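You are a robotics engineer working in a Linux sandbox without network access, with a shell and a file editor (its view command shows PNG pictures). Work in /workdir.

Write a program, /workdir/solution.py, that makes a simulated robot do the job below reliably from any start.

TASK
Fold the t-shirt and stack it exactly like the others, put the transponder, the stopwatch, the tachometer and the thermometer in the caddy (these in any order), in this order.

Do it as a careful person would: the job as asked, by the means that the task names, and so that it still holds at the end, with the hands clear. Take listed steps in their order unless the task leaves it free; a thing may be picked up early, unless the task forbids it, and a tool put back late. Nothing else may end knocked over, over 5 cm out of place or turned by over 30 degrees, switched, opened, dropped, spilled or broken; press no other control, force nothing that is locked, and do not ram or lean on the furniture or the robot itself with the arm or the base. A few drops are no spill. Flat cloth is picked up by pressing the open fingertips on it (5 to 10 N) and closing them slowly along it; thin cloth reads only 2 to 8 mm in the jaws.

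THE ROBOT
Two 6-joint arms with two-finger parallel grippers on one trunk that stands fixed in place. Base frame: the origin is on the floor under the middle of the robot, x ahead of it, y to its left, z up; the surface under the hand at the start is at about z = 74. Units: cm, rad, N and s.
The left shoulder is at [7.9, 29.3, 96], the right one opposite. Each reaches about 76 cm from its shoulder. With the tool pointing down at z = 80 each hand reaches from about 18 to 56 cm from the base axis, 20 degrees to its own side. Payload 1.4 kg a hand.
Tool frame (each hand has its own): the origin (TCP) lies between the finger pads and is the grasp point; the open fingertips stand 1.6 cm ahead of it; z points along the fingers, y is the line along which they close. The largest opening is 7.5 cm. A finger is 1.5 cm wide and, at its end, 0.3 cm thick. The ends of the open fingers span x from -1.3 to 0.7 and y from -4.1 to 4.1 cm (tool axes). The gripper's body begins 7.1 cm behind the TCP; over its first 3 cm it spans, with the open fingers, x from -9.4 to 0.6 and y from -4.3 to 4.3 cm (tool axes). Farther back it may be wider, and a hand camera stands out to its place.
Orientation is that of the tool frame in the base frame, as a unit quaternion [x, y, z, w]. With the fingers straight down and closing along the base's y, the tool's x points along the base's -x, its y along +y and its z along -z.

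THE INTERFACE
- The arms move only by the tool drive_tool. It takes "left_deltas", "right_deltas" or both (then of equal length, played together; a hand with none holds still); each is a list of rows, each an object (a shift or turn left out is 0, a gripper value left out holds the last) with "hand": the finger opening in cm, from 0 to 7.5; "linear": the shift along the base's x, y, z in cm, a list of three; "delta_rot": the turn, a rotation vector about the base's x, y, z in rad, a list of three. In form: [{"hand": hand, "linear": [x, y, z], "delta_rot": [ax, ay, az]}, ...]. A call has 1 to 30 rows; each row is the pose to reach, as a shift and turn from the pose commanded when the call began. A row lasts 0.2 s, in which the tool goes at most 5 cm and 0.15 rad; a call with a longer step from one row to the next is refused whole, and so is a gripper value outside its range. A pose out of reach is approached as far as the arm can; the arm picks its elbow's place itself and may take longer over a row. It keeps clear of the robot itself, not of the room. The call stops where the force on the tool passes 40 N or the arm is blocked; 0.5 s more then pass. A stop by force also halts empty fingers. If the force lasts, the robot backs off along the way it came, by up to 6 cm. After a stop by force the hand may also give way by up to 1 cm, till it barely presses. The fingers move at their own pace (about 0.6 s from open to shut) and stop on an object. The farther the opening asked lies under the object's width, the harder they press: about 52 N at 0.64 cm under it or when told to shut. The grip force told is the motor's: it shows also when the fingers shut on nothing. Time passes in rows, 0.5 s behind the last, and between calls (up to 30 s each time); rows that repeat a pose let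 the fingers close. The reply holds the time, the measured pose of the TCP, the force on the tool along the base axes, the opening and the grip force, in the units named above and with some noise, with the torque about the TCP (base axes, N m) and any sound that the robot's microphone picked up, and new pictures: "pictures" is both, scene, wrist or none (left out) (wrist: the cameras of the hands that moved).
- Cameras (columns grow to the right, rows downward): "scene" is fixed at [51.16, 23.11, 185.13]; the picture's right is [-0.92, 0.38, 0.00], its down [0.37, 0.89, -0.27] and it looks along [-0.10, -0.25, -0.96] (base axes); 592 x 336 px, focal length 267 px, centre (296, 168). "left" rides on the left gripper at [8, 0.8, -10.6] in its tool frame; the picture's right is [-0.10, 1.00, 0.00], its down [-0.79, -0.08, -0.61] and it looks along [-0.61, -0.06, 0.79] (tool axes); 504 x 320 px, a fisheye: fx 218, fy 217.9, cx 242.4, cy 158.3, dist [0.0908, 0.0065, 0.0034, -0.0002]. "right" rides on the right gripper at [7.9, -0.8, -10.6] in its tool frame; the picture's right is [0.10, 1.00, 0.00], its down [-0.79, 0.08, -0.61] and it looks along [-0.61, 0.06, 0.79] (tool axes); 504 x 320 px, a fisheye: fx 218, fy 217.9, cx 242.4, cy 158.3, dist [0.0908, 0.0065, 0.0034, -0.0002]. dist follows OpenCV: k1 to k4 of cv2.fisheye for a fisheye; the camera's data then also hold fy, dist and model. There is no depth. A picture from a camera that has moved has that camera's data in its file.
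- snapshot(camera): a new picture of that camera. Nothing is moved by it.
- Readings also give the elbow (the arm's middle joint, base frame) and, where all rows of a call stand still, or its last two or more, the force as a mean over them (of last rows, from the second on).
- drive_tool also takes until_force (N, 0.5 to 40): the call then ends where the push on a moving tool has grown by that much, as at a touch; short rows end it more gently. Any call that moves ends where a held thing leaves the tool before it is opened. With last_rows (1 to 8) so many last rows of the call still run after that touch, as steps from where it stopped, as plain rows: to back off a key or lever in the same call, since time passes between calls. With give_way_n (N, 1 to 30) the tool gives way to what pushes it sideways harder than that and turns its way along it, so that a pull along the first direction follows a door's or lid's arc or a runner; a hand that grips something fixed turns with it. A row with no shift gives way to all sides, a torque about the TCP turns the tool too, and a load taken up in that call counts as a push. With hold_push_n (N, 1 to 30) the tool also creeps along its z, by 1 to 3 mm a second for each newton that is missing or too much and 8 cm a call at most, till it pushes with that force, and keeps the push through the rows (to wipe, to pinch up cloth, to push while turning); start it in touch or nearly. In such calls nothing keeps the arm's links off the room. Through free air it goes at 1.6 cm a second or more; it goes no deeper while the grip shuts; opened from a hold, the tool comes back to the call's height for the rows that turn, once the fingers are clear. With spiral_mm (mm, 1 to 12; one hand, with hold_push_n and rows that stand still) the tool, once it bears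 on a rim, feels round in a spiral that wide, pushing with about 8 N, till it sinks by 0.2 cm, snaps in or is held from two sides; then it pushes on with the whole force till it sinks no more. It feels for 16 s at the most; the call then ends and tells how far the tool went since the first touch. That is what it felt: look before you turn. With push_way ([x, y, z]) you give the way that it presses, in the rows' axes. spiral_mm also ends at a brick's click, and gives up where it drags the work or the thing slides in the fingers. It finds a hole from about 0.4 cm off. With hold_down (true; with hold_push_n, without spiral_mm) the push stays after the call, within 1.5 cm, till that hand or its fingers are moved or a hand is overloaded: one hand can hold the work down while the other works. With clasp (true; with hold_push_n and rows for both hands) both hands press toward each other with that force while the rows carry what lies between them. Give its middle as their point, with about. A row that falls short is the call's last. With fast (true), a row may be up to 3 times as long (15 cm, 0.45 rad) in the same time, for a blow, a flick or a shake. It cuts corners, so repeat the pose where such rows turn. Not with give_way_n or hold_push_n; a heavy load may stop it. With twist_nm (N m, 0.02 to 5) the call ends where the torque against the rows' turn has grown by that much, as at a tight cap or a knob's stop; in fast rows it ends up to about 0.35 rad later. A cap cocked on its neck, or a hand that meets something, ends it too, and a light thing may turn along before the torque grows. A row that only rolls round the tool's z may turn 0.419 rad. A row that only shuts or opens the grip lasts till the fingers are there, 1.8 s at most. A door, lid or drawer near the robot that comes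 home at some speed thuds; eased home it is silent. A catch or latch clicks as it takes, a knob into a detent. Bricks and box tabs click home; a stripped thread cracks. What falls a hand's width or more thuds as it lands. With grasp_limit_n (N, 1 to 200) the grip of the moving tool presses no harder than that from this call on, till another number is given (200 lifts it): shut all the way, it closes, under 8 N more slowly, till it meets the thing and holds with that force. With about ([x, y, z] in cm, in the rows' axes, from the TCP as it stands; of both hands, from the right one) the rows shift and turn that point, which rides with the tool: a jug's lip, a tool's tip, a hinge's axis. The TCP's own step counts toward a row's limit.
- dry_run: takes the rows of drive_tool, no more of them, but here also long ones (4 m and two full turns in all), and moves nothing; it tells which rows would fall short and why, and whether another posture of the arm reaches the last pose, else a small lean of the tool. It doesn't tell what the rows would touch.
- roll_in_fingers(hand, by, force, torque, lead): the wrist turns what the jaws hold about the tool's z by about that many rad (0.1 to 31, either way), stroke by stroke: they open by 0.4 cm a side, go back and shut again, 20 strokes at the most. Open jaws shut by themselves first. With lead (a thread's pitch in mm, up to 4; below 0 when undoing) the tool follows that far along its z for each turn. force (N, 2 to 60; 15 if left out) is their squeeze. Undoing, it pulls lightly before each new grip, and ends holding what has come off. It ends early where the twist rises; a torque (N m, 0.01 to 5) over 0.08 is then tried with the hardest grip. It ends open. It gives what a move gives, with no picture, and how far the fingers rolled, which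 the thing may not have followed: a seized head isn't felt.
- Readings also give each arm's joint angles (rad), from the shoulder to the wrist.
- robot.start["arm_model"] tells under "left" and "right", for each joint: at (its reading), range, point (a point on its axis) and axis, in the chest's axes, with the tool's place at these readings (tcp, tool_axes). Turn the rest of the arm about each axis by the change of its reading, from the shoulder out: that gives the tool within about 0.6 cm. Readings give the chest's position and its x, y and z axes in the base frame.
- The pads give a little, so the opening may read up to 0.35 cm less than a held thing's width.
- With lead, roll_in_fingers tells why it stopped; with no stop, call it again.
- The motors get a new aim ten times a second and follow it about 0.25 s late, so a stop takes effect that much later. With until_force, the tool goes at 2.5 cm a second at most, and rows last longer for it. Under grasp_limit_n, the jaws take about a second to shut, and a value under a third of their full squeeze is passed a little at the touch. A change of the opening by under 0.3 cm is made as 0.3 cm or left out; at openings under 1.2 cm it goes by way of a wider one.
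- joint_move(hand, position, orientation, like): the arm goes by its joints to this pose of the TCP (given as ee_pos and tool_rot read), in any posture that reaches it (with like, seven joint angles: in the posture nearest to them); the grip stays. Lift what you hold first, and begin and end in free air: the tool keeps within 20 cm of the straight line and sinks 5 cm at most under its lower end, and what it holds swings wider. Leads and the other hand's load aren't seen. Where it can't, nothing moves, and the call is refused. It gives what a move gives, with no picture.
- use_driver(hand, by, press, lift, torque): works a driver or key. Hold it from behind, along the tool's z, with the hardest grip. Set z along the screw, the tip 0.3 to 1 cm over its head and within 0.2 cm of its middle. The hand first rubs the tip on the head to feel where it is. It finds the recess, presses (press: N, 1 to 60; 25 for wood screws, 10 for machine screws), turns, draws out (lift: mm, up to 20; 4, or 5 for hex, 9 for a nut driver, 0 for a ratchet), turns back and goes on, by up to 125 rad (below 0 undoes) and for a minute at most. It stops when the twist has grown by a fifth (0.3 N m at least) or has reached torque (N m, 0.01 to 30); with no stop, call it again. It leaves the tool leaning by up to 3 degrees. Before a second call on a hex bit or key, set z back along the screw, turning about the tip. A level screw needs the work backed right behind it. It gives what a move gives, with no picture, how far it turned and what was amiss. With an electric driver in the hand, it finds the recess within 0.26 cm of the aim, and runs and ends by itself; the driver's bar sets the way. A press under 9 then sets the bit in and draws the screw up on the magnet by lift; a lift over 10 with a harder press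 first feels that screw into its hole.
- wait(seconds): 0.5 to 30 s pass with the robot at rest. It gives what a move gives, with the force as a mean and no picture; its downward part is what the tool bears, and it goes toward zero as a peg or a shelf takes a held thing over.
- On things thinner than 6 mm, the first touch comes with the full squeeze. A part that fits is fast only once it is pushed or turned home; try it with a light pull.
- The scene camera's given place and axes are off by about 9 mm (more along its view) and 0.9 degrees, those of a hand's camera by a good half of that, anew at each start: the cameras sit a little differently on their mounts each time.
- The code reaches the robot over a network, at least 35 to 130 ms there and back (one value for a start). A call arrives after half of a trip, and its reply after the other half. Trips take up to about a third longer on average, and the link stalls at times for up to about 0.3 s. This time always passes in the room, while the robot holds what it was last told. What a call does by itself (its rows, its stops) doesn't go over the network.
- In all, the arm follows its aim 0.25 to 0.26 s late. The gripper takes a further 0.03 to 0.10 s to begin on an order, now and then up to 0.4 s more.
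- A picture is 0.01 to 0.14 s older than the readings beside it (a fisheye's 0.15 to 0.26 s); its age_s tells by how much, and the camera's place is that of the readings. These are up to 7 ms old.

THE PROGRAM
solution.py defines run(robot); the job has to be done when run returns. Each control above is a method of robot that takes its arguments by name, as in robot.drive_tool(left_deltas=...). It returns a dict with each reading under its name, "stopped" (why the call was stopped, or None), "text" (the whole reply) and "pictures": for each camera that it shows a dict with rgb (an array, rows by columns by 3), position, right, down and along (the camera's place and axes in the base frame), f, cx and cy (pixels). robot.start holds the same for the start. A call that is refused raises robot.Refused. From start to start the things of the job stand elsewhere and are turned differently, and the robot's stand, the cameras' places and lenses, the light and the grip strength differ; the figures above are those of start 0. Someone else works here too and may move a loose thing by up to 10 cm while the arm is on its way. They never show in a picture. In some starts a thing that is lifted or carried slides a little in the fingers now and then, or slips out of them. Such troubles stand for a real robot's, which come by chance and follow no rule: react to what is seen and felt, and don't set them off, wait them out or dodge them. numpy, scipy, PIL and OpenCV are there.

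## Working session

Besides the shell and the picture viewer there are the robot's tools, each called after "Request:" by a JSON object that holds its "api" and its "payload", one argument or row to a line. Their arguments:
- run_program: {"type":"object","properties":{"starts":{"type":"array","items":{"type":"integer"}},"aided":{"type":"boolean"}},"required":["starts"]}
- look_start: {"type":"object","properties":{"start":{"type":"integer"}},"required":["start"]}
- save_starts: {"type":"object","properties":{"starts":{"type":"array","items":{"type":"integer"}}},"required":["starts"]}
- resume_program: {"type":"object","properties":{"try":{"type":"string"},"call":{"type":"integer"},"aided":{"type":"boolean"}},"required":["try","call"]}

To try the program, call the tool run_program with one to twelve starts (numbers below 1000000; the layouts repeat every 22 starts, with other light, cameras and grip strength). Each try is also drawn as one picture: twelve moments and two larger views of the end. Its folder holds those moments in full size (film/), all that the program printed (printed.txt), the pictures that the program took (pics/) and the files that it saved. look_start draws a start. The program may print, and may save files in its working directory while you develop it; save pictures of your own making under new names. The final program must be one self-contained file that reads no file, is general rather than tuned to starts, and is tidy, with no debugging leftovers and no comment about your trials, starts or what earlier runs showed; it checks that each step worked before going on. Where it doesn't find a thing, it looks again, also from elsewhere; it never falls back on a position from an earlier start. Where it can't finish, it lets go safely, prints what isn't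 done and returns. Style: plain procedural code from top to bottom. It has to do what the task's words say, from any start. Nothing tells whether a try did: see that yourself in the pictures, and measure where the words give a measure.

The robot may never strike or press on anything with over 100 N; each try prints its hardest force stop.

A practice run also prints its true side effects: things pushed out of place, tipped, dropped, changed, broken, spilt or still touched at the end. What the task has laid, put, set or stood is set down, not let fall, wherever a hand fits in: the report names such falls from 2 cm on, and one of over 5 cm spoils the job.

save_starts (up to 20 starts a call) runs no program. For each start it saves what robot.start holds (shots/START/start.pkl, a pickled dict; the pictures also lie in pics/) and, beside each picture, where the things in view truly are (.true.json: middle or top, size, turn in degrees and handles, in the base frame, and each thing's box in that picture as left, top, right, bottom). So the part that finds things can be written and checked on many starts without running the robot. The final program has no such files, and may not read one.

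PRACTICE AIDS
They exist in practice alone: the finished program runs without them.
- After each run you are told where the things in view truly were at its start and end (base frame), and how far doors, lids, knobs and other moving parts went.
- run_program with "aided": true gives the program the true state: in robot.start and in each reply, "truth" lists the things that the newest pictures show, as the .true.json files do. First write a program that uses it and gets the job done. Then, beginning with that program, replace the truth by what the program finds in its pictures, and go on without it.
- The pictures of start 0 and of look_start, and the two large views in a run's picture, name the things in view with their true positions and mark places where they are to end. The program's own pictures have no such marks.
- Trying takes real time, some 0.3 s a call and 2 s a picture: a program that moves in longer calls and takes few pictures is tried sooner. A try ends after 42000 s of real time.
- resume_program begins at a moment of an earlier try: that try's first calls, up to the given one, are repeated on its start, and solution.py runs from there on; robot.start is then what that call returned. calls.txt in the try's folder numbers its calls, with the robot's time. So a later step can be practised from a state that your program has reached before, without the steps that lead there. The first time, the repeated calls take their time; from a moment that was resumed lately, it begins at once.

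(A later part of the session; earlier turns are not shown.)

```bash
cd /workdir; cat src/c_*.py src/d_*.py src/e_*.py src/f_*.py
```

```text
# ---------------------------------------------------------------- cameras


def camera_axes(picture):
    return np.column_stack([picture["right"], picture["down"], picture["along"]])


def fisheye_radius(picture, angle):
    k, s = picture["dist"], angle * angle
    return angle * (1 + s * (k[0] + s * (k[1] + s * (k[2] + s * k[3]))))


def project(picture, points):
    """Pixels (column, row) of points of the base frame."""
    p = (np.asarray(points, float) - picture["position"]) @ camera_axes(picture)
    if "dist" in picture:
        r = np.maximum(np.hypot(p[..., 0], p[..., 1]), 1e-9)
        scale = fisheye_radius(picture, np.arctan2(r, p[..., 2])) / r
    else:
        scale = 1 / np.maximum(p[..., 2], 1e-6)
    focal = np.array([picture["f"], picture.get("fy", picture["f"])])
    return p[..., :2] * scale[..., None] * focal + [picture["cx"], picture["cy"]]


def rays(picture, pixels):
    """Unit directions in the base frame of pixels (column, row)."""
    focal = np.array([picture["f"], picture.get("fy", picture["f"])])
    p = (np.asarray(pixels, float) - [picture["cx"], picture["cy"]]) / focal
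    r = np.maximum(np.linalg.norm(p, axis=-1, keepdims=True), 1e-9)
    if "dist" in picture:
        angles = np.linspace(0, 1.7, 400)
        angle = np.interp(r, fisheye_radius(picture, angles), angles)
    else:
        angle = np.arctan(r)
    return np.concatenate([p / r * np.sin(angle), np.cos(angle)], -1) @ camera_axes(picture).T


def on_level(picture, pixels, z):
    """Where the rays of these pixels meet the level z."""
    d = rays(picture, pixels)
    return picture["position"] + d * ((z - picture["position"][2]) / np.minimum(d[..., 2:], -1e-3))


def sample(image, pixels):
    pixels = np.asarray(pixels, np.float32)
    return cv2.remap(image, pixels[..., 0], pixels[..., 1], cv2.INTER_LINEAR)


def moved_camera(picture, fix):
    """The picture with its camera shifted by fix[:3] and turned by fix[3:]."""
    axes = turn(fix[3:]) @ camera_axes(picture)
    return dict(picture, position=picture["position"] + fix[:3],
                right=axes[:, 0], down=axes[:, 1], along=axes[:, 2])


# ---------------------------------------------------------------- colours

# name: hue, hue tolerance (OpenCV units), least saturation
COLOURS = {"transponder": (177, 6, 110), "stopwatch": (25, 6, 110), "tachometer": (111, 9, 120),
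           "thermometer": (74, 20, 60), "cloth": (10.5, 6.5, 125), "basket": (103, 10, 60)}
INSTRUMENTS = ("transponder", "stopwatch", "tachometer", "thermometer")


def balanced(picture):
    """The picture's colours scaled so that its large grey surfaces are a neutral 160."""
    rgb = picture["rgb"].astype(np.float32)
    some = rgb[::4, ::4].reshape(-1, 3)
    grey = some[some.min(1) > 0.6 * some.max(1)]
    grey = grey[grey.sum(1) >= np.median(grey.sum(1))]
    return rgb * np.float32(160 / np.maximum(np.median(grey, 0), 1))


def colour_mask(rgb, name):
    hue, tolerance, saturation = COLOURS[name]
    hsv = cv2.cvtColor(rgb, cv2.COLOR_RGB2HSV)
    return ((np.abs((hsv[..., 0] / 2 - hue + 90) % 180 - 90) <= tolerance)
            & (hsv[..., 1] * 255 > saturation) & (hsv[..., 1] * hsv[..., 2] > 20))


def disc(radius):
    size = 2 * int(round(radius)) + 1
    return cv2.getStructuringElement(cv2.MORPH_ELLIPSE, (size, size))


def morph(mask, operation, radius):
    return cv2.morphologyEx(mask.astype(np.uint8), operation, disc(radius)) > 0


def patches(mask, least=1):
    """The connected parts of a mask, largest first."""
    count, labels, stats, _ = cv2.connectedComponentsWithStats(mask.astype(np.uint8))
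    order = sorted(range(1, count), key=lambda i: -stats[i, cv2.CC_STAT_AREA])
    return [labels == i for i in order[:12] if stats[i, cv2.CC_STAT_AREA] >= least]


def pixels_of(mask):
    return np.argwhere(mask)[:, ::-1].astype(np.float32)


def hull_centre(points):
    moments = cv2.moments(cv2.convexHull(np.asarray(points, np.float32)))
    if moments["m00"] < 1e-6:
        return np.mean(points, 0)
    return np.array([moments["m10"], moments["m01"]]) / moments["m00"]

# ---------------------------------------------------------------- finding things and calibrating the cameras

MARK_HEIGHT = {"transponder": 0.9, "stopwatch": 0.9, "tachometer": 1.0, "thermometer": 0.9, "print": 4.0}
MARK_AREA = {"transponder": (5, 30), "stopwatch": (9, 45), "tachometer": (9, 50), "thermometer": (7, 45),
             "print": (35, 110)}
SHUT_TIP = np.array([0.6, 0.0, 1.6])


def on_table(point):
    return 14 < point[0] < 86 and -58 < point[1] < 70


def find_mark(picture, name, near=None, reach=14.0):
    """The outline, in the base frame, of an instrument or of the pile's print if it shows whole, else None."""
    rgb = balanced(picture)
    if name == "print":
        cloth = colour_mask(rgb, "cloth")
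        mask = ndimage.binary_fill_holes(cloth) & ~cloth & (rgb.min(2) > 70)
    else:
        mask = morph(colour_mask(rgb, name), cv2.MORPH_CLOSE, max(150 / (picture["position"][2] - TABLE), 2))
    hidden = np.zeros(mask.shape, bool)
    if "dist" in picture:
        dark = patches(morph(cv2.blur(rgb, (3, 3)).max(2) < 62, cv2.MORPH_OPEN, 2), 500)
        hidden = morph(sum((patch for patch in dark if patch[-40:].any()), hidden), cv2.MORPH_DILATE, 4)
    hidden[:2] = hidden[-2:] = hidden[:, :2] = hidden[:, -2:] = True
    for patch in patches(mask, 15):
        outline = on_level(picture, pixels_of(patch), TABLE + MARK_HEIGHT[name])[:, :2].astype(np.float32)
        centre, area = hull_centre(outline), cv2.contourArea(cv2.convexHull(outline))
        around = rgb[morph(patch, cv2.MORPH_DILATE, 5) & ~morph(patch, cv2.MORPH_DILATE, 3)]
        alone = name == "print" or np.mean(np.ptp(around, axis=1) < 10 + 0.2 * around.max(1)) > 0.7
        if (MARK_AREA[name][0] < area < MARK_AREA[name][1] and on_table(centre) and alone and not hidden[patch].any()
                and (near is None or np.linalg.norm(centre - near[:2]) < reach)):
            return cv2.convexHull(outline)[:, 0]
    return None


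def mark_place(name, outline):
    return np.append(hull_centre(outline), TABLE + MARK_HEIGHT[name])


def shut_tip_pixel(picture):
    """Where the shut fingers end in their own camera's picture."""
    window = cv2.GaussianBlur(balanced(picture).max(2), (0, 0), 1)[105:185, 215:270]
    fingers = patches(window < 0.5 * np.median(window[-8:, 15:40]) + 55)
    pixels = pixels_of(fingers[0]) if fingers else np.array([[27.0, 27.0]])
    return pixels[pixels[:, 1] < pixels[:, 1].min() + 2].mean(0) + [215, 105]


def true_tool(picture, fix):
    return tool_at(picture["side"], picture["joints"] + fix[:6])


def corrected(picture, fix):
    """The picture with its camera where the calibration puts it."""
    if "side" not in picture:
        return moved_camera(picture, fix)
    (read, read_axes), (position, axes) = picture["tool"], true_tool(picture, fix)
    camera = axes @ turn(fix[9:12]) @ read_axes.T @ camera_axes(picture)
    return dict(picture, position=position + axes @ ((picture["position"] - read) @ read_axes + fix[6:9]),
                right=camera[:, 0], down=camera[:, 1], along=camera[:, 2])


def calibrate(pictures, marks):
    """Errors of the scene camera's place and of each arm's joints and camera that make all pictures agree."""
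    names, sightings = list(marks), []
    for picture in pictures:
        seen = {name: find_mark(picture, name, marks[name]) for name in names}
        seen = {names.index(name): mark_place(name, outline) for name, outline in seen.items() if outline is not None}
        if seen:
            sightings.append((picture, list(seen), project(picture, list(seen.values()))))
    own = {s: [picture for picture in pictures if picture.get("side") == s] for s in SIDES}
    tips = {s: np.median([shut_tip_pixel(picture) for picture in own[s]], 0) for s in SIDES}
    places = np.array([marks[name] for name in names])

    def split(x):
        return {"scene": x[:6], "left": x[6:18], "right": x[18:30]}

    def misfit(x):
        fixes, points = split(x), places + np.pad(x[30:].reshape(-1, 2), ((0, 0), (0, 1)))
        parts = [x[:3] / 0.7, x[3:6] / 0.01]
        for picture, which, pixels in sightings:
            error = project(corrected(picture, fixes[picture.get("side", "scene")]), points[which]) - pixels
            parts.append(error.ravel() / (1.5 if "side" in picture else 0.5))
        for s in SIDES:
            position, axes = true_tool(own[s][0], fixes[s])
            parts += [(project(corrected(own[s][0], fixes[s]), position + axes @ SHUT_TIP) - tips[s]) / 1.5,
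                      fixes[s] / np.repeat([0.02, 0.05, 0.3, 0.006], 3)]
            parts += [(true_tool(picture, fixes[s])[0] - picture["tool"][0]) / 0.4 for picture in own[s]]
        return np.concatenate(parts)

    x = np.zeros(30 + 2 * len(names))
    for loss, scale in (("soft_l1", 1), ("cauchy", 2)):
        x = optimize.least_squares(misfit, x, loss=loss, f_scale=scale, x_scale="jac", max_nfev=20).x
    return split(x)


def raw_picture(rig, camera):
    picture = rig["robot"].snapshot(camera=camera)["pictures"][camera]
    if camera == "scene":
        return picture
    tool = measured(rig, camera)
    return dict(picture, side=camera, tool=tool, joints=joints_for(camera, *tool)[0])


def take_picture(rig, camera):
    return corrected(raw_picture(rig, camera), rig["fixes"][camera])


# ---------------------------------------------------------------- the shirt's shape

CELL = 0.25
PLAN = np.stack(np.meshgrid(np.arange(12, 88, CELL), np.arange(-62, 62, CELL)), -1)
# The flat shirt: across from its middle line, and up from its hem.
HEM_CORNER, ARMPIT, CUFF_BOTTOM, CUFF_TOP = np.array([[15.9, 0], [17.5, 28], [21.3, 27.7], [26.4, 36]])
SHOULDER, NECK_SIDE, PRINT_MIDDLE = np.array([[15.5, 42.9], [5.7, 46.9], [0, 29]])
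HALF_SHIRT = np.array([HEM_CORNER, ARMPIT, CUFF_BOTTOM, CUFF_TOP, SHOULDER, NECK_SIDE, [2, 45.6]])
SHIRT = np.vstack([HALF_SHIRT, HALF_SHIRT[::-1] * [-1, 1]])


def plan_view(picture, z):
    """The picture's colours on the cells of the plan, taken to lie at the height z."""
    return sample(balanced(picture), project(picture, np.dstack([PLAN, np.full(PLAN.shape[:2], z)])))


def cells(points):
    return np.clip(np.round((np.asarray(points)[..., :2] - PLAN[0, 0]) / CELL).astype(np.int32),
                   0, np.array(PLAN.shape[1::-1], np.int32) - 1)


def value_at(image, points):
    index = cells(points)
    return image[index[..., 1], index[..., 0]]


def covered(polygon):
    return cv2.fillPoly(np.zeros(PLAN.shape[:2], np.uint8), [cells(polygon)], 1) > 0


def area_of(mask):
    return mask.sum() * CELL ** 2


def rim(polygon, spacing=0.7):
    """Evenly spaced points round a counterclockwise polygon, and their outward normals."""
    closed = np.vstack([polygon, polygon[:1]])
    run = np.append(0, np.cumsum(np.linalg.norm(np.diff(closed, axis=0), axis=1)))
    points = np.column_stack([np.interp(np.arange(0, run[-1], spacing), run, closed[:, i]) for i in (0, 1)])
    along = ndimage.gaussian_filter1d(points, 0.6 / spacing, axis=0, order=1, mode="wrap")
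    return points, along[:, ::-1] * [1, -1] / np.maximum(np.linalg.norm(along, axis=1, keepdims=True), 1e-9)


SHIRT_RIM = rim(SHIRT)


def outline_of(mask):
    """The outer edge of a mask of the plan, counterclockwise."""
    contour = max(cv2.findContours(mask.astype(np.uint8), cv2.RETR_EXTERNAL, cv2.CHAIN_APPROX_NONE)[0], key=len)
    return ndimage.gaussian_filter1d(PLAN[0, 0] + CELL * contour[::-1, 0], 1.0, axis=0, mode="wrap")


def placed(frame, points):
    """Points given in a frame (x, y, angle), in the base frame."""
    return np.asarray(points, float) @ turn(frame[2] * UP)[:2, :2].T + frame[:2]


def seen_from(frame, points):
    return (np.asarray(points, float)[..., :2] - frame[:2]) @ turn(frame[2] * UP)[:2, :2]


def refined(model, edge, frame, widths):
    """The frame moved till the model's rim lies on the edge, and how well each point of the rim agrees."""
    frame, tree = np.array(frame, float), spatial.cKDTree(np.hstack([edge[0], 2 * edge[1]]))
    for width in widths:
        points, normals = placed(frame, model[0]), placed(frame * [0, 0, 1], model[1])
        distance, nearest = tree.query(np.hstack([points, 2 * normals]))
        weight, arm = np.exp(-0.5 * (distance / width) ** 2), points - frame[:2]
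        slope = np.column_stack([normals, arm[:, 0] * normals[:, 1] - arm[:, 1] * normals[:, 0]])
        frame += np.linalg.solve((slope.T * weight) @ slope + np.diag([0.1, 0.1, 10]),
                                 (slope.T * weight) @ ((edge[0][nearest] - points) * normals).sum(1))
    return frame, weight


def match_shirt(mask):
    """The frame in which the flat shirt best explains the cloth's edge, and how well each point of its rim agrees."""
    model, edge, guesses = SHIRT_RIM, rim(outline_of(mask)), []
    for angle in np.arange(0, 2 * np.pi, 0.1):
        points, normals = (placed([0, 0, angle], part[::2]) for part in model)
        i, j = np.nonzero(normals @ edge[1].T > 0.94)
        origins = np.clip(np.round((edge[0][j] - points[i]) / 1.5).astype(int) + 90, 0, 199)
        votes = cv2.blur(np.bincount(origins @ [200, 1], minlength=40000).reshape(200, 200).astype(np.float32), (3, 3))
        for _ in range(2):
            x, y = np.unravel_index(votes.argmax(), votes.shape)
            guesses.append((votes[x, y], 1.5 * (x - 90), 1.5 * (y - 90), angle))
            votes[max(x - 4, 0):x + 5, max(y - 4, 0):y + 5] = 0
    fits = [refined(model, edge, guess[1:], (3, 2, 1.5, 1.2, 1.2)) for guess in sorted(guesses)[-50:]]
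    telling = 1 + 1.5 * (model[0][:, 1] > ARMPIT[1] - 4)
    return max(fits, key=lambda fit: fit[1] @ telling - 0.3 * area_of(mask & ~covered(placed(fit[0], SHIRT))))


# ---------------------------------------------------------------- surveying the table

PILE_HALF, PILE_TOP = np.array([11.4, 10.3]), TABLE + 4.1
CADDY_HALF, CADDY_TOP = np.array([8.0, 8.0]), TABLE + 3.5
BASKET_TOP = TABLE + 8.4
ROBOT_PLATE = (4.0, 0.0, 0.0, 13.5, 43.0, 89.0)
CORNERS = np.array([[1, -1], [1, 1], [-1, 1], [-1, -1]])


class GivenUp(Exception):
    """A part of the job cannot be done."""


def at_height(point, z):
    return np.array([point[0], point[1], z], float)


def footprint(picture, name, top):
    """The cells on which something of this colour and height stands."""
    views = [plan_view(picture, z) for z in (TABLE + 0.6, top - 0.4)]
    if name == "dark":
        masks = [(rgb.max(2) < 72) & (rgb.max(2) > 0) & (np.ptp(rgb, axis=2) < 30) for rgb in views]
    else:
        masks = [colour_mask(rgb, name) for rgb in views]
    return np.logical_and(*(ndimage.binary_fill_holes(morph(mask, cv2.MORPH_CLOSE, 2)) for mask in masks))


def fit_rectangle(mask, half, centre):
    """The frame of a rectangle near centre whose sides lie on the mask's edge, and the share of them that do."""
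    model, edge = rim(CORNERS * half), rim(outline_of(mask))
    frame, weight = max((refined(model, edge, [*centre[:2], angle], (4, 3, 2, 1.5, 1, 1)) for angle in (0, 0.5, -0.5)),
                        key=lambda fit: fit[1].sum() - abs(fit[0][2]))
    return frame, weight.mean()


def find_pile(picture, near):
    for patch in patches(morph(footprint(picture, "cloth", PILE_TOP), cv2.MORPH_OPEN, 6), 250 / CELL ** 2):
        if value_at(patch, near):
            frame, share = fit_rectangle(patch, PILE_HALF, near)
            if share > 0.45:
                return (*frame, *PILE_HALF, PILE_TOP)
    return None


def find_caddy(picture):
    dark = footprint(picture, "dark", CADDY_TOP) & (PLAN[..., 0] > 18)
    fits = [fit_rectangle(morph(patch, cv2.MORPH_DILATE, 8) & dark, CADDY_HALF, PLAN[patch].mean(0))
            for patch in patches(morph(dark, cv2.MORPH_OPEN, 18), 120 / CELL ** 2)]
    frame, share = max(fits, key=lambda fit: fit[1], default=(None, 0))
    return (*frame, *CADDY_HALF, CADDY_TOP) if share > 0.55 else None


def box_round(points, top):
    centre, size, degrees = cv2.minAreaRect(np.asarray(points, np.float32))
    return (*centre, np.radians(degrees), size[0] / 2, size[1] / 2, top)


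def overview(rig):
    """Draws both hands in before the chest, where they hide neither the pile nor the caddy."""
    withdraw(rig, {s: pose_at(s, [21, 14 * SIGN[s], 103], -0.5 * SIGN[s]) for s in SIDES}, {s: 0 for s in SIDES})


def find_marks(pictures, fixes):
    """Outlines of the instruments and the pile's print, each from the first picture that shows it whole."""
    marks = {}
    for picture, name in itertools.product(pictures, MARK_HEIGHT):
        if name not in marks:
            outline = find_mark(corrected(picture, fixes[picture.get("side", "scene")]), name)
            if outline is not None:
                marks[name] = outline
    return marks


def survey(rig):
    """Calibrates the cameras against each other and finds the pile, the caddy and all that is in the way."""
    overview(rig)
    pictures = [raw_picture(rig, "scene"), rig["robot"].start["pictures"]["scene"]]
    places = {name: mark_place(name, outline) for name, outline in find_marks(pictures, rig["fixes"]).items()}
    instruments = [place for name, place in places.items() if name != "print"]
    targets = {"left": np.mean(instruments, 0) if instruments else ARM_BASE["left"] + [45, 0, 0],
               "right": places.get("print", ARM_BASE["right"] + [20, 0, 0])}
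    views = {"left": ((-16, -4, 26, 0), (-1, -4, 13, 0), (-6, -8, 14, 0.6), (-18, -2, 24, 0.25)),
             "right": ((1, 0, 29, 0), (1, 3, 16, 0), (4, 5, 20, -1.2), (13, 22, 25, 1.1))}
    for i in range(4):
        drive(rig, *free_way(rig, {s: pose_at(s, at_height(targets[s], TABLE) + views[s][i][:3], views[s][i][3])
                                   for s in SIDES}, hold=4))
        pictures += [raw_picture(rig, s) for s in SIDES]
    places = {name: mark_place(name, outline) for name, outline in find_marks(pictures, rig["fixes"]).items()}
    if "print" not in places:
        raise GivenUp("the pile of folded shirts was not found")
    rig["fixes"] = calibrate(pictures, places)
    for name, outline in find_marks(pictures, rig["fixes"]).items():
        if name != "print":
            rig["boxes"][name] = box_round(outline, TABLE + 2)
    for picture in (corrected(p, rig["fixes"][p.get("side", "scene")]) for p in pictures):
        if "pile" not in rig["boxes"] and (box := find_pile(picture, places["print"] + [5.3, 0, 0])):
            rig["boxes"]["pile"] = box
        if "caddy" not in rig["boxes"] and (box := find_caddy(picture)):
            rig["boxes"]["caddy"] = box
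        if "basket" not in rig["boxes"]:
            for patch in patches(morph(footprint(picture, "basket", BASKET_TOP), cv2.MORPH_OPEN, 6), 2500)[:1]:
                rig["boxes"]["basket"] = box_round(PLAN[morph(patch, cv2.MORPH_DILATE, 3)], BASKET_TOP)
    if not {"pile", "caddy"} <= set(rig["boxes"]):
        raise GivenUp("the pile or the caddy was not found")
    outermost = max(box[1] + max(box[3:5]) for name, box in rig["boxes"].items() if name != "plate")
    rig["boxes"]["beyond the things"] = (50, max(outermost + 2, rig["boxes"]["caddy"][1] + 17) + 20, 0, 60, 20, 200)
    rig["middle"] = (rig["boxes"]["pile"][1] + PILE_HALF[1] + rig["boxes"]["caddy"][1] - CADDY_HALF[1]) / 2
    note_survey(rig)


def parked(rig, side):
    beside = rig["boxes"]["caddy"][1] + 4 if side == "left" else rig["boxes"]["pile"][1] - 2
    return pose_at(side, [22, beside, 101], 0)


def shirt_mask(rig, picture):
    """The cells that the loose shirt covers, and those of them that show its white print."""
    rgb, pile = plan_view(picture, TABLE + 0.5), np.array(rig["boxes"]["pile"])
    cloth = colour_mask(rgb, "cloth") & (PLAN[..., 1] > pile[1])
    for z in (TABLE, PILE_TOP):
        corners = [at_height(corner, z) for corner in placed(pile, CORNERS * (PILE_HALF + 1))]
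        cloth &= ~covered(on_level(picture, project(picture, corners), TABLE + 0.5))
    found = patches(morph(cloth, cv2.MORPH_OPEN, 2), 60 / CELL ** 2)
    if not found:
        return None, None
    mask = ndimage.binary_fill_holes(found[0])
    return mask, mask & ~cloth & (rgb.min(2) > 100)


def look_at_shirt(rig):
    """Parks the hands and looks at the loose shirt from above, or else with the hands' cameras."""
    withdraw(rig, {s: parked(rig, s) for s in SIDES})
    for camera in ("scene",) + SIDES:
        mask, white = shirt_mask(rig, take_picture(rig, camera))
        if mask is not None:
            note("LOOK", brief())
            return mask, white
    raise GivenUp("the shirt was not found")
```

```bash
cd /workdir; cat src/g_*.py src/h_*.py src/i_*.py
```

```text
# ---------------------------------------------------------------- pinching cloth

CLOTH_IN_JAWS = 0.08
BITE, PINCH_GAP = 2.8, 4.8


def edge_spot(mask, target, inward=None, bite=BITE):
    """The point a bite inside the cloth's edge where that is nearest to target, and the way inward there."""
    outline = outline_of(mask)
    point = outline[np.linalg.norm(outline - target[:2], axis=1).argmin()]
    way = unit(PLAN[mask & (np.linalg.norm(PLAN - point, axis=2) < 5)].mean(0) - point)
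    return at_height(point + bite * way, TABLE), angle_of(way) if inward is None else inward


def held(point, yaw, travel=0.0, lead=0.0):
    """A wish for fingertips at the point, with the hand leaning ahead of them along the direction of travel."""
    return np.asarray(point, float), tool_axes(yaw, lead, travel + np.pi)


def plan_pinch(rig, spots, turns, gap=PINCH_GAP):
    """Axes for pinching each hand's spot that leave its wrist room for the turn to come, and their cost."""
    def yaws(side):
        point, inward = spots[side]
        rolls = wrapped(inward + np.array([0.5, -0.5]) * np.pi - bearing(side, point))
        return [(max(abs(roll) - 1.7, 0) ** 2 + 0.5 * max(abs(roll + turns.get(side, 0)) - 1.7, 0) ** 2
                 + 0.03 * roll ** 2, roll + bearing(side, point)) for roll in rolls]

    best = (None, np.inf)
    for choice in sorted(itertools.product(*map(yaws, spots)), key=lambda choice: sum(c[0] for c in choice)):
        strain = sum(c[0] for c in choice)
        if strain + 0.15 < best[1]:
            poses, cost = arranged(rig, {s: held(spots[s][0] - gap / 2 * level(spots[s][1]), c[1])
                                         for s, c in zip(spots, choice)}, even=7)
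            best = min(best, ({s: poses[s][1] for s in spots}, strain + cost), key=lambda plan: plan[1])
    return best


def holding(rig):
    return [s for s in SIDES if s in rig["shut on cloth"] and opening(rig, s) > CLOTH_IN_JAWS]


def let_go(rig, sides=SIDES, onward=(0, 0, 0)):
    """Opens the fingers and draws them back and up, off the cloth."""
    rig["shut on cloth"] -= set(sides)
    back = {s: within_reach(s, rig["aim"][s][0] - 3 * rig["aim"][s][1][:, 2] + UP + onward, rig["aim"][s][1])
            for s in sides}
    drive(rig, stage(hands={s: 3.5 for s in sides}), stage(back, {s: 5 for s in sides}),
          stage({s: within_reach(s, position + 9 * UP, axes) for s, (position, axes) in back.items()}))


def pinch(rig, spots, plan, gap=PINCH_GAP):
    """Presses one fingertip on each spot and draws the other toward it from outside. True if all hands hold cloth."""
    def at(sides, height, width, deeper):
        poses = {}
        for s in sides:
            (point, inward), closing = spots[s], plan[s][:, 1] * [1, 1, 0]
            point = point + deeper * level(inward) - closing * np.sign(closing @ level(inward)) * width / 2
            poses[s] = within_reach(s, *tip_pose(point + height * UP, plan[s]))
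        return poses

    note("PINCH", {s: (spots[s][0][:2], round(spots[s][1], 2), plan[s][:, 2].round(2).tolist(), round(yaw_of(plan[s]), 2)) for s in spots})
    sides = list(spots)
    approach = free_way(rig, at(sides, 11, gap, 0), {s: gap for s in sides})
    for deeper in (0, 1.3):
        press = 1.5 + 0.5 * deeper
        if not drive(rig, *approach, stage(at(sides, 3.5, gap, deeper), {s: gap for s in sides}, step=3.8),
                     stage(at(sides, -press, gap, deeper), step=1.3, hold=1),
                     *[stage(at(sides, -press, width, deeper), {s: width for s in sides})
                       for width in np.linspace(gap, 0, int(gap / 1.2) + 1)[1:]], stage(hands={s: 0 for s in sides})):
            break
        rig["shut on cloth"] |= set(sides)
        sides, approach = [s for s in spots if s not in holding(rig)], []
        if not sides:
            return True
    let_go(rig, list(spots))
    return False


def put_down(rig):
    """After a slip or a stop: sets down in the free space whatever the hands still hold, and lets go."""
    sides = holding(rig)
    if len(sides) == 1:
        let_go(rig, [OTHER[sides[0]]])
        drive(rig, stage({OTHER[sides[0]]: parked(rig, OTHER[sides[0]])}))
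    if sides:
        places = {s: [46, rig["middle"] + 10 * SIGN[s] * (len(sides) - 1)] for s in sides}
        glide(rig, [{s: held(at_height(places[s], z), bearing(s, places[s])) for s in sides}
                    for z in (max(rig["aim"][sides[0]][0][2], TABLE + 25), TABLE + 5)], 4.8)
    let_go(rig, sides or SIDES)


# ---------------------------------------------------------------- spreading the shirt

HANG_Z = 135.0
CHEST_X = 44.5
# Where a side of the flat shirt is gripped, and outside points that lie nearest to those places.
SIDE_GRIPS = np.array([[13.9, 2.0], [21.0, 36.2]])
SIDE_TARGETS = np.array([[23.0, -7.0], [25.0, 42.5]])


def watch_pose(rig, side):
    return pose_at(side, [33, rig["middle"] + 23 * SIGN[side], 98], -0.7 * SIGN[side], 0.9)


def hanging_length(picture, top):
    """How far the cloth in a hand's picture hangs down below the point top."""
    mask = morph(colour_mask(cv2.blur(balanced(picture), (3, 3)), "cloth"), cv2.MORPH_OPEN, 1)
    eye, forward, lengths = picture["position"], unit((top - picture["position"]) * [1, 1, 0]), [25]
    for patch in patches(mask, 60):
        d = rays(picture, pixels_of(patch))
        points = eye + d * ((top - eye) @ forward / np.maximum(d @ forward, 0.01))[:, None]
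        if np.median(np.linalg.norm(points[:, :2] - top[:2], axis=1)) < 11:
            lengths.append(top[2] - points[:, 2].min())
    return min(max(lengths), 54)


def sharpest_corner(rig, mask, rank):
    """A place where the cloth's edge juts out; far ones come first, since they hung free when it was laid."""
    outline = outline_of(mask)
    fullness = cv2.filter2D(mask.astype(np.float32), -1, disc(5 / CELL) / disc(5 / CELL).sum())
    score = (0.004 * outline[:, 0] + 0.01 * np.minimum(np.linalg.norm(outline - PLAN[mask].mean(0), axis=1), 14)
             - np.maximum(value_at(fullness, outline), 0.25)
             - 0.1 * np.maximum(4 - box_gaps(rig["boxes"].values(), [at_height(p, TABLE) for p in outline]), 0))
    for _ in range(rank):
        score[np.linalg.norm(outline - outline[score.argmax()], axis=1) < 7] -= 1
    return outline[score.argmax()]


def pick_up_corner(rig, mask, rank):
    """One hand takes a corner of the heap. Gives that hand, or None."""
    spot = edge_spot(mask, sharpest_corner(rig, mask, rank), bite=3.2)
    plans = {s: plan_pinch(rig, {s: spot}, {}) for s in SIDES}
    side = min(SIDES, key=lambda s: plans[s][1])
    return side if pinch(rig, {side: spot}, plans[side][0], 5.5) else None


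def take_far_end(rig, holder):
    """The holder hangs the shirt up and trails its end over the table, where the other hand takes it.

    Gives the length of cloth between the hands, or None."""
    taker = OTHER[holder]
    top, away = np.array([47, rig["middle"] + 7 * SIGN[taker], HANG_Z]), np.array([0, SIGN[holder], 0])
    rising = at_height((rig["aim"][holder][0] * 2 + top) / 3, max(rig["aim"][holder][0][2], TABLE + 26))
    drive(rig, stage({holder: pose_at(holder, rising), taker: parked(rig, taker)}),
          stage({holder: pose_at(holder, top), taker: watch_pose(rig, taker)}, {taker: 7}, hold=2))
    if holding(rig) != [holder]:
        return None
    length = hanging_length(take_picture(rig, taker), fingertip(measured(rig, holder)))
    note("LENGTH", round(length, 1), brief())
    end = at_height(top + 30 * away, TABLE + max(length - 19, 8))
    drive(rig, stage({holder: pose_at(holder, at_height(top + away, TABLE + length + 2))}),
          stage({holder: pose_at(holder, end, -0.8 * SIGN[holder])}, step=4))
    mask = shirt_mask(rig, take_picture(rig, "scene"))[0]
    if mask is None or holding(rig) != [holder]:
        return None
    spots = {taker: edge_spot(mask, end - 200 * away, bite=3.2)}
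    return length - 2.5 if pinch(rig, spots, plan_pinch(rig, spots, {})[0], 5.5) else None


def lay_out(rig, ends, drops, travel, yaws, final_yaws, run):
    """The path on which the hanging shirt is trailed onto the table, till the fingertips are at their ends."""
    path = []
    for share, extra, lead in ((1, (run, 3), 0), (1, (-4, -4), 0), (0.5, (-1, 0), 0.2), (0, (5, 5.5), 0.4),
                               (0, (0, 1.3), 0.5)):
        path.append({})
        for s in SIDES:
            point = (at_height(ends[s], TABLE + share * drops[s] + extra[1])
                     - (share * drops[s] + extra[0]) * level(travel))
            point[0] = np.clip(point[0], 22, 73)
            path[-1][s] = held(point, yaws[s] if share else final_yaws[s], travel, lead)
    return path


def open_up(rig, holder):
    """From a hold in one hand: takes the shirt by two far ends, pulls it open and lays it down."""
    for last in (False, False, True):
        span = take_far_end(rig, holder)
        if span is None:
            return put_down(rig)
        taker = OTHER[holder]
        lifted = {taker: held([47, rig["middle"] + (span - 25) * SIGN[taker], TABLE + 32], -SIGN[taker]),
                  holder: held([47, rig["middle"] + 21 * SIGN[holder], TABLE + 32], -SIGN[holder])}
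        if span > 43 or last:
            break
        glide(rig, [lifted], 4.8)
        let_go(rig, [holder], [0, 6 * SIGN[holder], 0])
        holder = taker
    yaws = {s: -1.2 * SIGN[s] for s in SIDES}
    paths = [lay_out(rig, {s: [26, rig["middle"] + SIGN[s] * width / 2] for s in SIDES}, {s: 32 for s in SIDES},
                     np.pi, yaws, yaws, 9) for width in (span, min(span, 43))]
    if glide(rig, [lifted] + paths[0][:3] + paths[1][3:], 4.4):
        return let_go(rig)
    return put_down(rig)


def clearances(rig, frame):
    """How far each point round the flat shirt is from the things beside it."""
    points = np.pad(placed(frame, SHIRT_RIM[0][::3]), ((0, 0), (0, 1)), constant_values=TABLE - 9)
    return box_gaps([box for name, box in rig["boxes"].items() if name != "plate"], points)


def roles(frame):
    """For a shirt that lies sideways: the hand at its hem, the hand at its collar, and the sign of its near side."""
    return ("left", "right", 1) if np.cos(frame[2]) < 0 else ("right", "left", -1)


def awkwardness(rig, frame):
    """How badly a flat shirt lies for being folded: too close to other things, or too far to reach."""
    hem_hand, collar_hand, near = roles(frame)
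    reaches = ((collar_hand, (7.5, 2.5), 56), (hem_hand, (-7.5, 42.5), 66), (hem_hand, (8, 42), 55),
               (collar_hand, (-21, 36), 60), (hem_hand, (-14, 2), 57))
    return (sum(max(np.linalg.norm(placed(frame, [near * u, v]) - ARM_BASE[s][:2]) - easy, 0) ** 2
                for s, (u, v), easy in reaches) / 10 + (np.maximum(2.5 - clearances(rig, frame), 0) ** 2).sum() / 4
            + 40 * np.sin(frame[2]) ** 2 + max(23 - placed(frame, SIDE_GRIPS * [near, 1])[:, 0].min(), 0) ** 2)


def best_place(rig, facing):
    """The frame, about this angle, in which the flat shirt lies best."""
    frames = [np.append([CHEST_X, rig["middle"] + y] - placed([0, 0, angle], [0, 36]) * [1, 0.65], angle)
              for y in np.arange(-9, 9.1, 0.75) for angle in facing + np.arange(-0.24, 0.25, 0.06)]
    return min(frames, key=lambda frame: awkwardness(rig, frame))


def lay_by_side(rig, mask, frame, face_up):
    """Takes a hem corner and the sleeve above it, and lays the shirt down sideways with its front below."""
    options = []
    for side, goal in itertools.product((1, -1), rig["places"]):
        hands, mirror = roles(goal)[:2], np.array([side, 1])
        spots = {s: edge_spot(mask, target) for s, target in zip(hands, placed(frame, SIDE_TARGETS * mirror))}
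        points = np.array([spots[s][0][:2] for s in hands])
        laid_side = -side if face_up else side
        ends = placed(goal, SIDE_GRIPS * [laid_side, 1])
        twist = wrapped(angle_of(ends[1] - ends[0]) - angle_of(points[1] - points[0]))
        doubt = np.linalg.norm(points - placed(frame, SIDE_GRIPS * mirror), axis=1).sum()
        options.append((0.2 * doubt + 0.2 * twist ** 2 + 0.05 * awkwardness(rig, goal) + 9 * max(abs(twist) - 2.1, 0),
                        spots, dict(zip(hands, ends)), twist, goal[2] + np.pi * (laid_side < 0)))
    options = sorted(options, key=lambda option: option[0])[:2]
    plans = [plan_pinch(rig, option[1], {s: option[3] for s in SIDES}) for option in options]
    note("SIDE OPTIONS", [(round(o[0], 2), round(o[3], 2), round(o[4], 2), round(p[1], 2)) for o, p in zip(options, plans)])
    (_, spots, ends, twist, travel), (plan, _) = min(zip(options, plans), key=lambda both: both[0][0] + both[1][1])
    if not pinch(rig, spots, plan):
        return None
    slack = {s: (yaw_of(plan[s]) + twist - travel) % np.pi - np.pi / 2 for s in SIDES}
    yaws = {s: yaw_of(plan[s]) + twist - slack[s] for s in SIDES}
    drops = dict(zip(spots, (DROP, DROP + RISE)))
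    path = lay_out(rig, ends, drops, travel, yaws, {s: yaws[s] + slack[s] * (1 - 2 * face_up) for s in SIDES}, 5)
    middle = (spots["left"][0] + spots["right"][0]) / 2
    lift = []
    for share, height in ((0, 0.15), (0.35, 0.45), (0.7, 0.75), (1, 1.03)):
        centre = middle + share * (np.array([CHEST_X, (ends["left"][1] + ends["right"][1]) / 2, TABLE]) - middle)
        lift.append({s: held(centre + turn(share * twist * UP) @ (spots[s][0] - middle) + height * drops[s] * UP,
                             yaw_of(plan[s]) + share * (twist - slack[s])) for s in SIDES})
    if glide(rig, lift + path, 4.4):
        return let_go(rig)
    return put_down(rig)


def lies_flat(rig, mask, frame):
    """Whether the body and the shoulders lie spread, and where they can be folded."""
    body = covered(placed(frame, np.column_stack([np.clip(SHIRT[:, 0], -14, 14), SHIRT[:, 1]])))
    whole = covered(placed(frame, SHIRT))
    missing = [area_of(morph(part, cv2.MORPH_ERODE, 1.3 / CELL) & ~mask) for part in (body, whole)]
    note("FLAT missing", missing, "outside", area_of(mask & ~morph(whole, cv2.MORPH_DILATE, 1.5 / CELL)), "awkward", round(awkwardness(rig, frame), 1))
    return (missing[0] < 10 and missing[1] < 70 and area_of(mask & ~morph(whole, cv2.MORPH_DILATE, 1.5 / CELL)) < 25
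            and awkwardness(rig, frame) < min(awkwardness(rig, place) for place in rig["places"]) + 25)


def spread_shirt(rig):
    """Works on the shirt till it lies flat and face down. Gives its mask and frame."""
    rig["places"], misses = [best_place(rig, facing) for facing in (0, np.pi)], 0
    note("PLACES", [(p.round(2).tolist(), round(awkwardness(rig, p), 1), round(clearances(rig, p).min(), 1)) for p in rig["places"]])
    for _ in range(14):
        mask, white = look_at_shirt(rig)
        frame, agreement = match_shirt(mask)
        face_up = area_of(white & (np.linalg.norm(PLAN - placed(frame, PRINT_MIDDLE), axis=2) < 9)) > 8
        note_match(frame, agreement, mask, white, face_up)
        if agreement.mean() < 0.3 or area_of(mask) < 850:
            holder = pick_up_corner(rig, mask, misses % 3)
            misses += holder is None
            if holder:
                open_up(rig, holder)
        elif face_up or not lies_flat(rig, mask, frame):
            lay_by_side(rig, mask, frame, face_up)
        else:
            return mask, frame
    raise GivenUp("the shirt could not be spread flat")


# ---------------------------------------------------------------- folding and stacking the shirt

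HEM_HALF, SHOULDER_HALF = 9.6, 10.7
STRIP_HALF = np.array([[HEM_HALF, 0], [SHOULDER_HALF, 44.7], NECK_SIDE, [2, 45.6]])
STRIP = np.vstack([STRIP_HALF, STRIP_HALF[::-1] * [-1, 1]])


def fold_over(rig, spots, distances, travel, landing):
    """Pinches the spots and carries them on arcs, each over its distance along travel. True if nothing slipped."""
    def mirrored(yaw):
        return -2 * ((yaw - travel) % np.pi - np.pi / 2)

    plan, cost = plan_pinch(rig, spots, {s: mirrored(spots[s][1] + np.pi / 2) for s in spots})
    note("FOLD", {s: round(d, 1) for s, d in distances.items()}, "cost", round(cost, 2))
    if not pinch(rig, spots, plan):
        return False
    path = []
    for t in np.linspace(0, 1, 7)[1:]:
        arc = (1 - np.cos(np.pi * t)) / 2 * level(travel) + 0.41 * np.sin(np.pi * t) * UP
        path.append({s: held(spots[s][0] + distances[s] * arc + landing * np.sqrt(t) * UP,
                             yaw_of(plan[s]) + t * mirrored(yaw_of(plan[s])), travel, 0.6 * t) for s in spots})
    done = glide(rig, path)
    let_go(rig, list(spots), level(travel))
    return done


def trued(mask, frame, shape):
    """The frame of this shape refitted so that it runs from the middle of the hem to the middle of the neck."""
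    model, edge, ends = rim(shape), rim(outline_of(mask)), []
    for v, part in ((0, model[0][:, 1] < 14), (NECK_SIDE[1], model[0][:, 1] > 38)):
        ends.append(placed(refined([a[part] for a in model], edge, frame, (2, 1.5, 1, 1))[0], [0, v]))
    angle = angle_of(ends[1] - ends[0]) - np.pi / 2
    return np.append(ends[1] - placed([0, 0, angle], [0, NECK_SIDE[1]]), angle)


def fold_side(rig, mask, frame, side):
    """Folds one side with its sleeve onto the back."""
    travel = frame[2] + np.pi * (side > 0)
    hem, sleeve = placed(frame, SIDE_TARGETS * [side, 1])
    spots = dict(zip(roles(frame), (edge_spot(mask, hem, travel, 3.4), edge_spot(mask, sleeve, travel + 0.6 * side))))
    distances = {}
    for s, (point, _) in spots.items():
        u, v = seen_from(frame, point)
        distances[s] = max(2 * (side * u - np.interp(v, STRIP_HALF[:2, 1], STRIP_HALF[:2, 0])) - 0.3, 3)
    return fold_over(rig, spots, distances, travel, 1.8)


def half_width(mask, frame, side):
    """How far the cloth reaches to one side of the frame's middle line, in bands from the hem to the shoulders."""
    u, v = seen_from(frame, outline_of(mask)).T
    return np.array([np.max(side * u[np.abs(v - band) < 3], initial=0) for band in (4, 10, 16, 22, 28, 34, 40)])


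def fold_hem(rig, mask, frame):
    """Folds the hem up onto the shoulders."""
    hem_hand, collar_hand, near = roles(frame)
    travel = frame[2] + np.pi / 2
    spots = {s: edge_spot(mask, placed(frame, [u, -3]), travel) for s, u in ((collar_hand, 7.5 * near),
                                                                           (hem_hand, -7.5 * near))}
    return fold_over(rig, spots, {s: 45.3 - BITE - seen_from(frame, spots[s][0])[1] for s in spots}, travel, 2.8)


def stack_packet(rig, mask, frame):
    """Takes the folded shirt by both shoulders and lays it, front up, on the pile."""
    hem_hand, collar_hand, near = roles(frame)
    pile = np.array(rig["boxes"]["pile"])
    u, v = seen_from(frame, outline_of(mask)).T
    crease, neck = np.percentile(v, [6, 99])
    middle, grip_line = np.percentile(u, [8, 92]).mean(), neck - 4.8
    spots = {s: (at_height(placed(frame, [middle + across, grip_line]), TABLE), frame[2] - np.pi / 2)
             for s, across in ((hem_hand, GRIP_HALF * near), (collar_hand, -GRIP_HALF * near))}
    twist = wrapped(pile[2] + np.pi / 2 - frame[2])
    plan, cost = plan_pinch(rig, spots, {s: twist for s in SIDES}, 6)
    note("STACK length", round(neck - crease, 1), "width", np.percentile(u, [8, 92]), "cost", round(cost, 2))
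    if not pinch(rig, spots, plan, 6):
        return False
    drop, half = grip_line - crease, (neck - crease) / 2
    slack = {s: (yaw_of(plan[s]) - frame[2] + np.pi / 2) % np.pi - np.pi / 2 for s in SIDES}
    arms = {s: spots[s][0] - (spots["left"][0] + spots["right"][0]) / 2 for s in SIDES}

    def both(centre, z, share, lying, lead=0.0):
        return {s: held(at_height(centre, z) + turn(share * twist * UP) @ arms[s],
                        yaw_of(plan[s]) + share * twist + (lying - 1) * slack[s], pile[2], lead) for s in SIDES}

    above, edge, high = placed(frame, [middle, crease + 5]), placed(pile, [-half, 0]), PILE_TOP + drop + 4.5
    edge[0] = max(edge[0], NEAREST)
    carry = [both(placed(frame, [middle, grip_line - 3]), TABLE + 9, 0, 0.7), both(above, TABLE + drop + 1, 0, 0),
             both(0.8 * above + 0.2 * edge, high, 0.35, 0), both(0.45 * above + 0.55 * edge, high, 0.8, 0),
             both(edge + [2, 0], high, 1, 0)]
    lay = [both(edge, PILE_TOP + drop + 1.5, 1, 0), both(placed(pile, [2.5 - half, 0]), PILE_TOP + drop - 2.5, 1, 0),
           both(placed(pile, [0.5 * drop - half, 0]), PILE_TOP + 0.5 * drop + 2, 1, -0.5, 0.5 * LEAD),
           both(placed(pile, [drop - 3 - half, 0]), PILE_TOP + 5, 1, -1, LEAD),
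           both(placed(pile, [drop - half, 0]), PILE_TOP + 2, 1, -1, LEAD)]
    if not (glide(rig, carry, 3.5) and drive(rig, stage(hands={s: 0 for s in SIDES}, hold=1), pictures="both") and glide(rig, lay, 2.5)):
        put_down(rig)
        return False
    peek(rig)
    let_go(rig)
    return True


def fold_shirt(rig):
    mask, frame = spread_shirt(rig)
    frame, near = trued(mask, frame, SHIRT), roles(frame)[2]
    for side in (-near, near):
        for _ in range(2):
            fold_side(rig, mask, frame, side)
            mask = look_at_shirt(rig)[0]
            note("HALF", side, half_width(mask, frame, side))
            if half_width(mask, frame, side).max() < 15:
                break
    frame = trued(mask, frame, STRIP)
    fold_hem(rig, mask, frame)
    mask = look_at_shirt(rig)[0]
    stack_packet(rig, mask, frame)
    overview(rig)
    final_look(rig)
```

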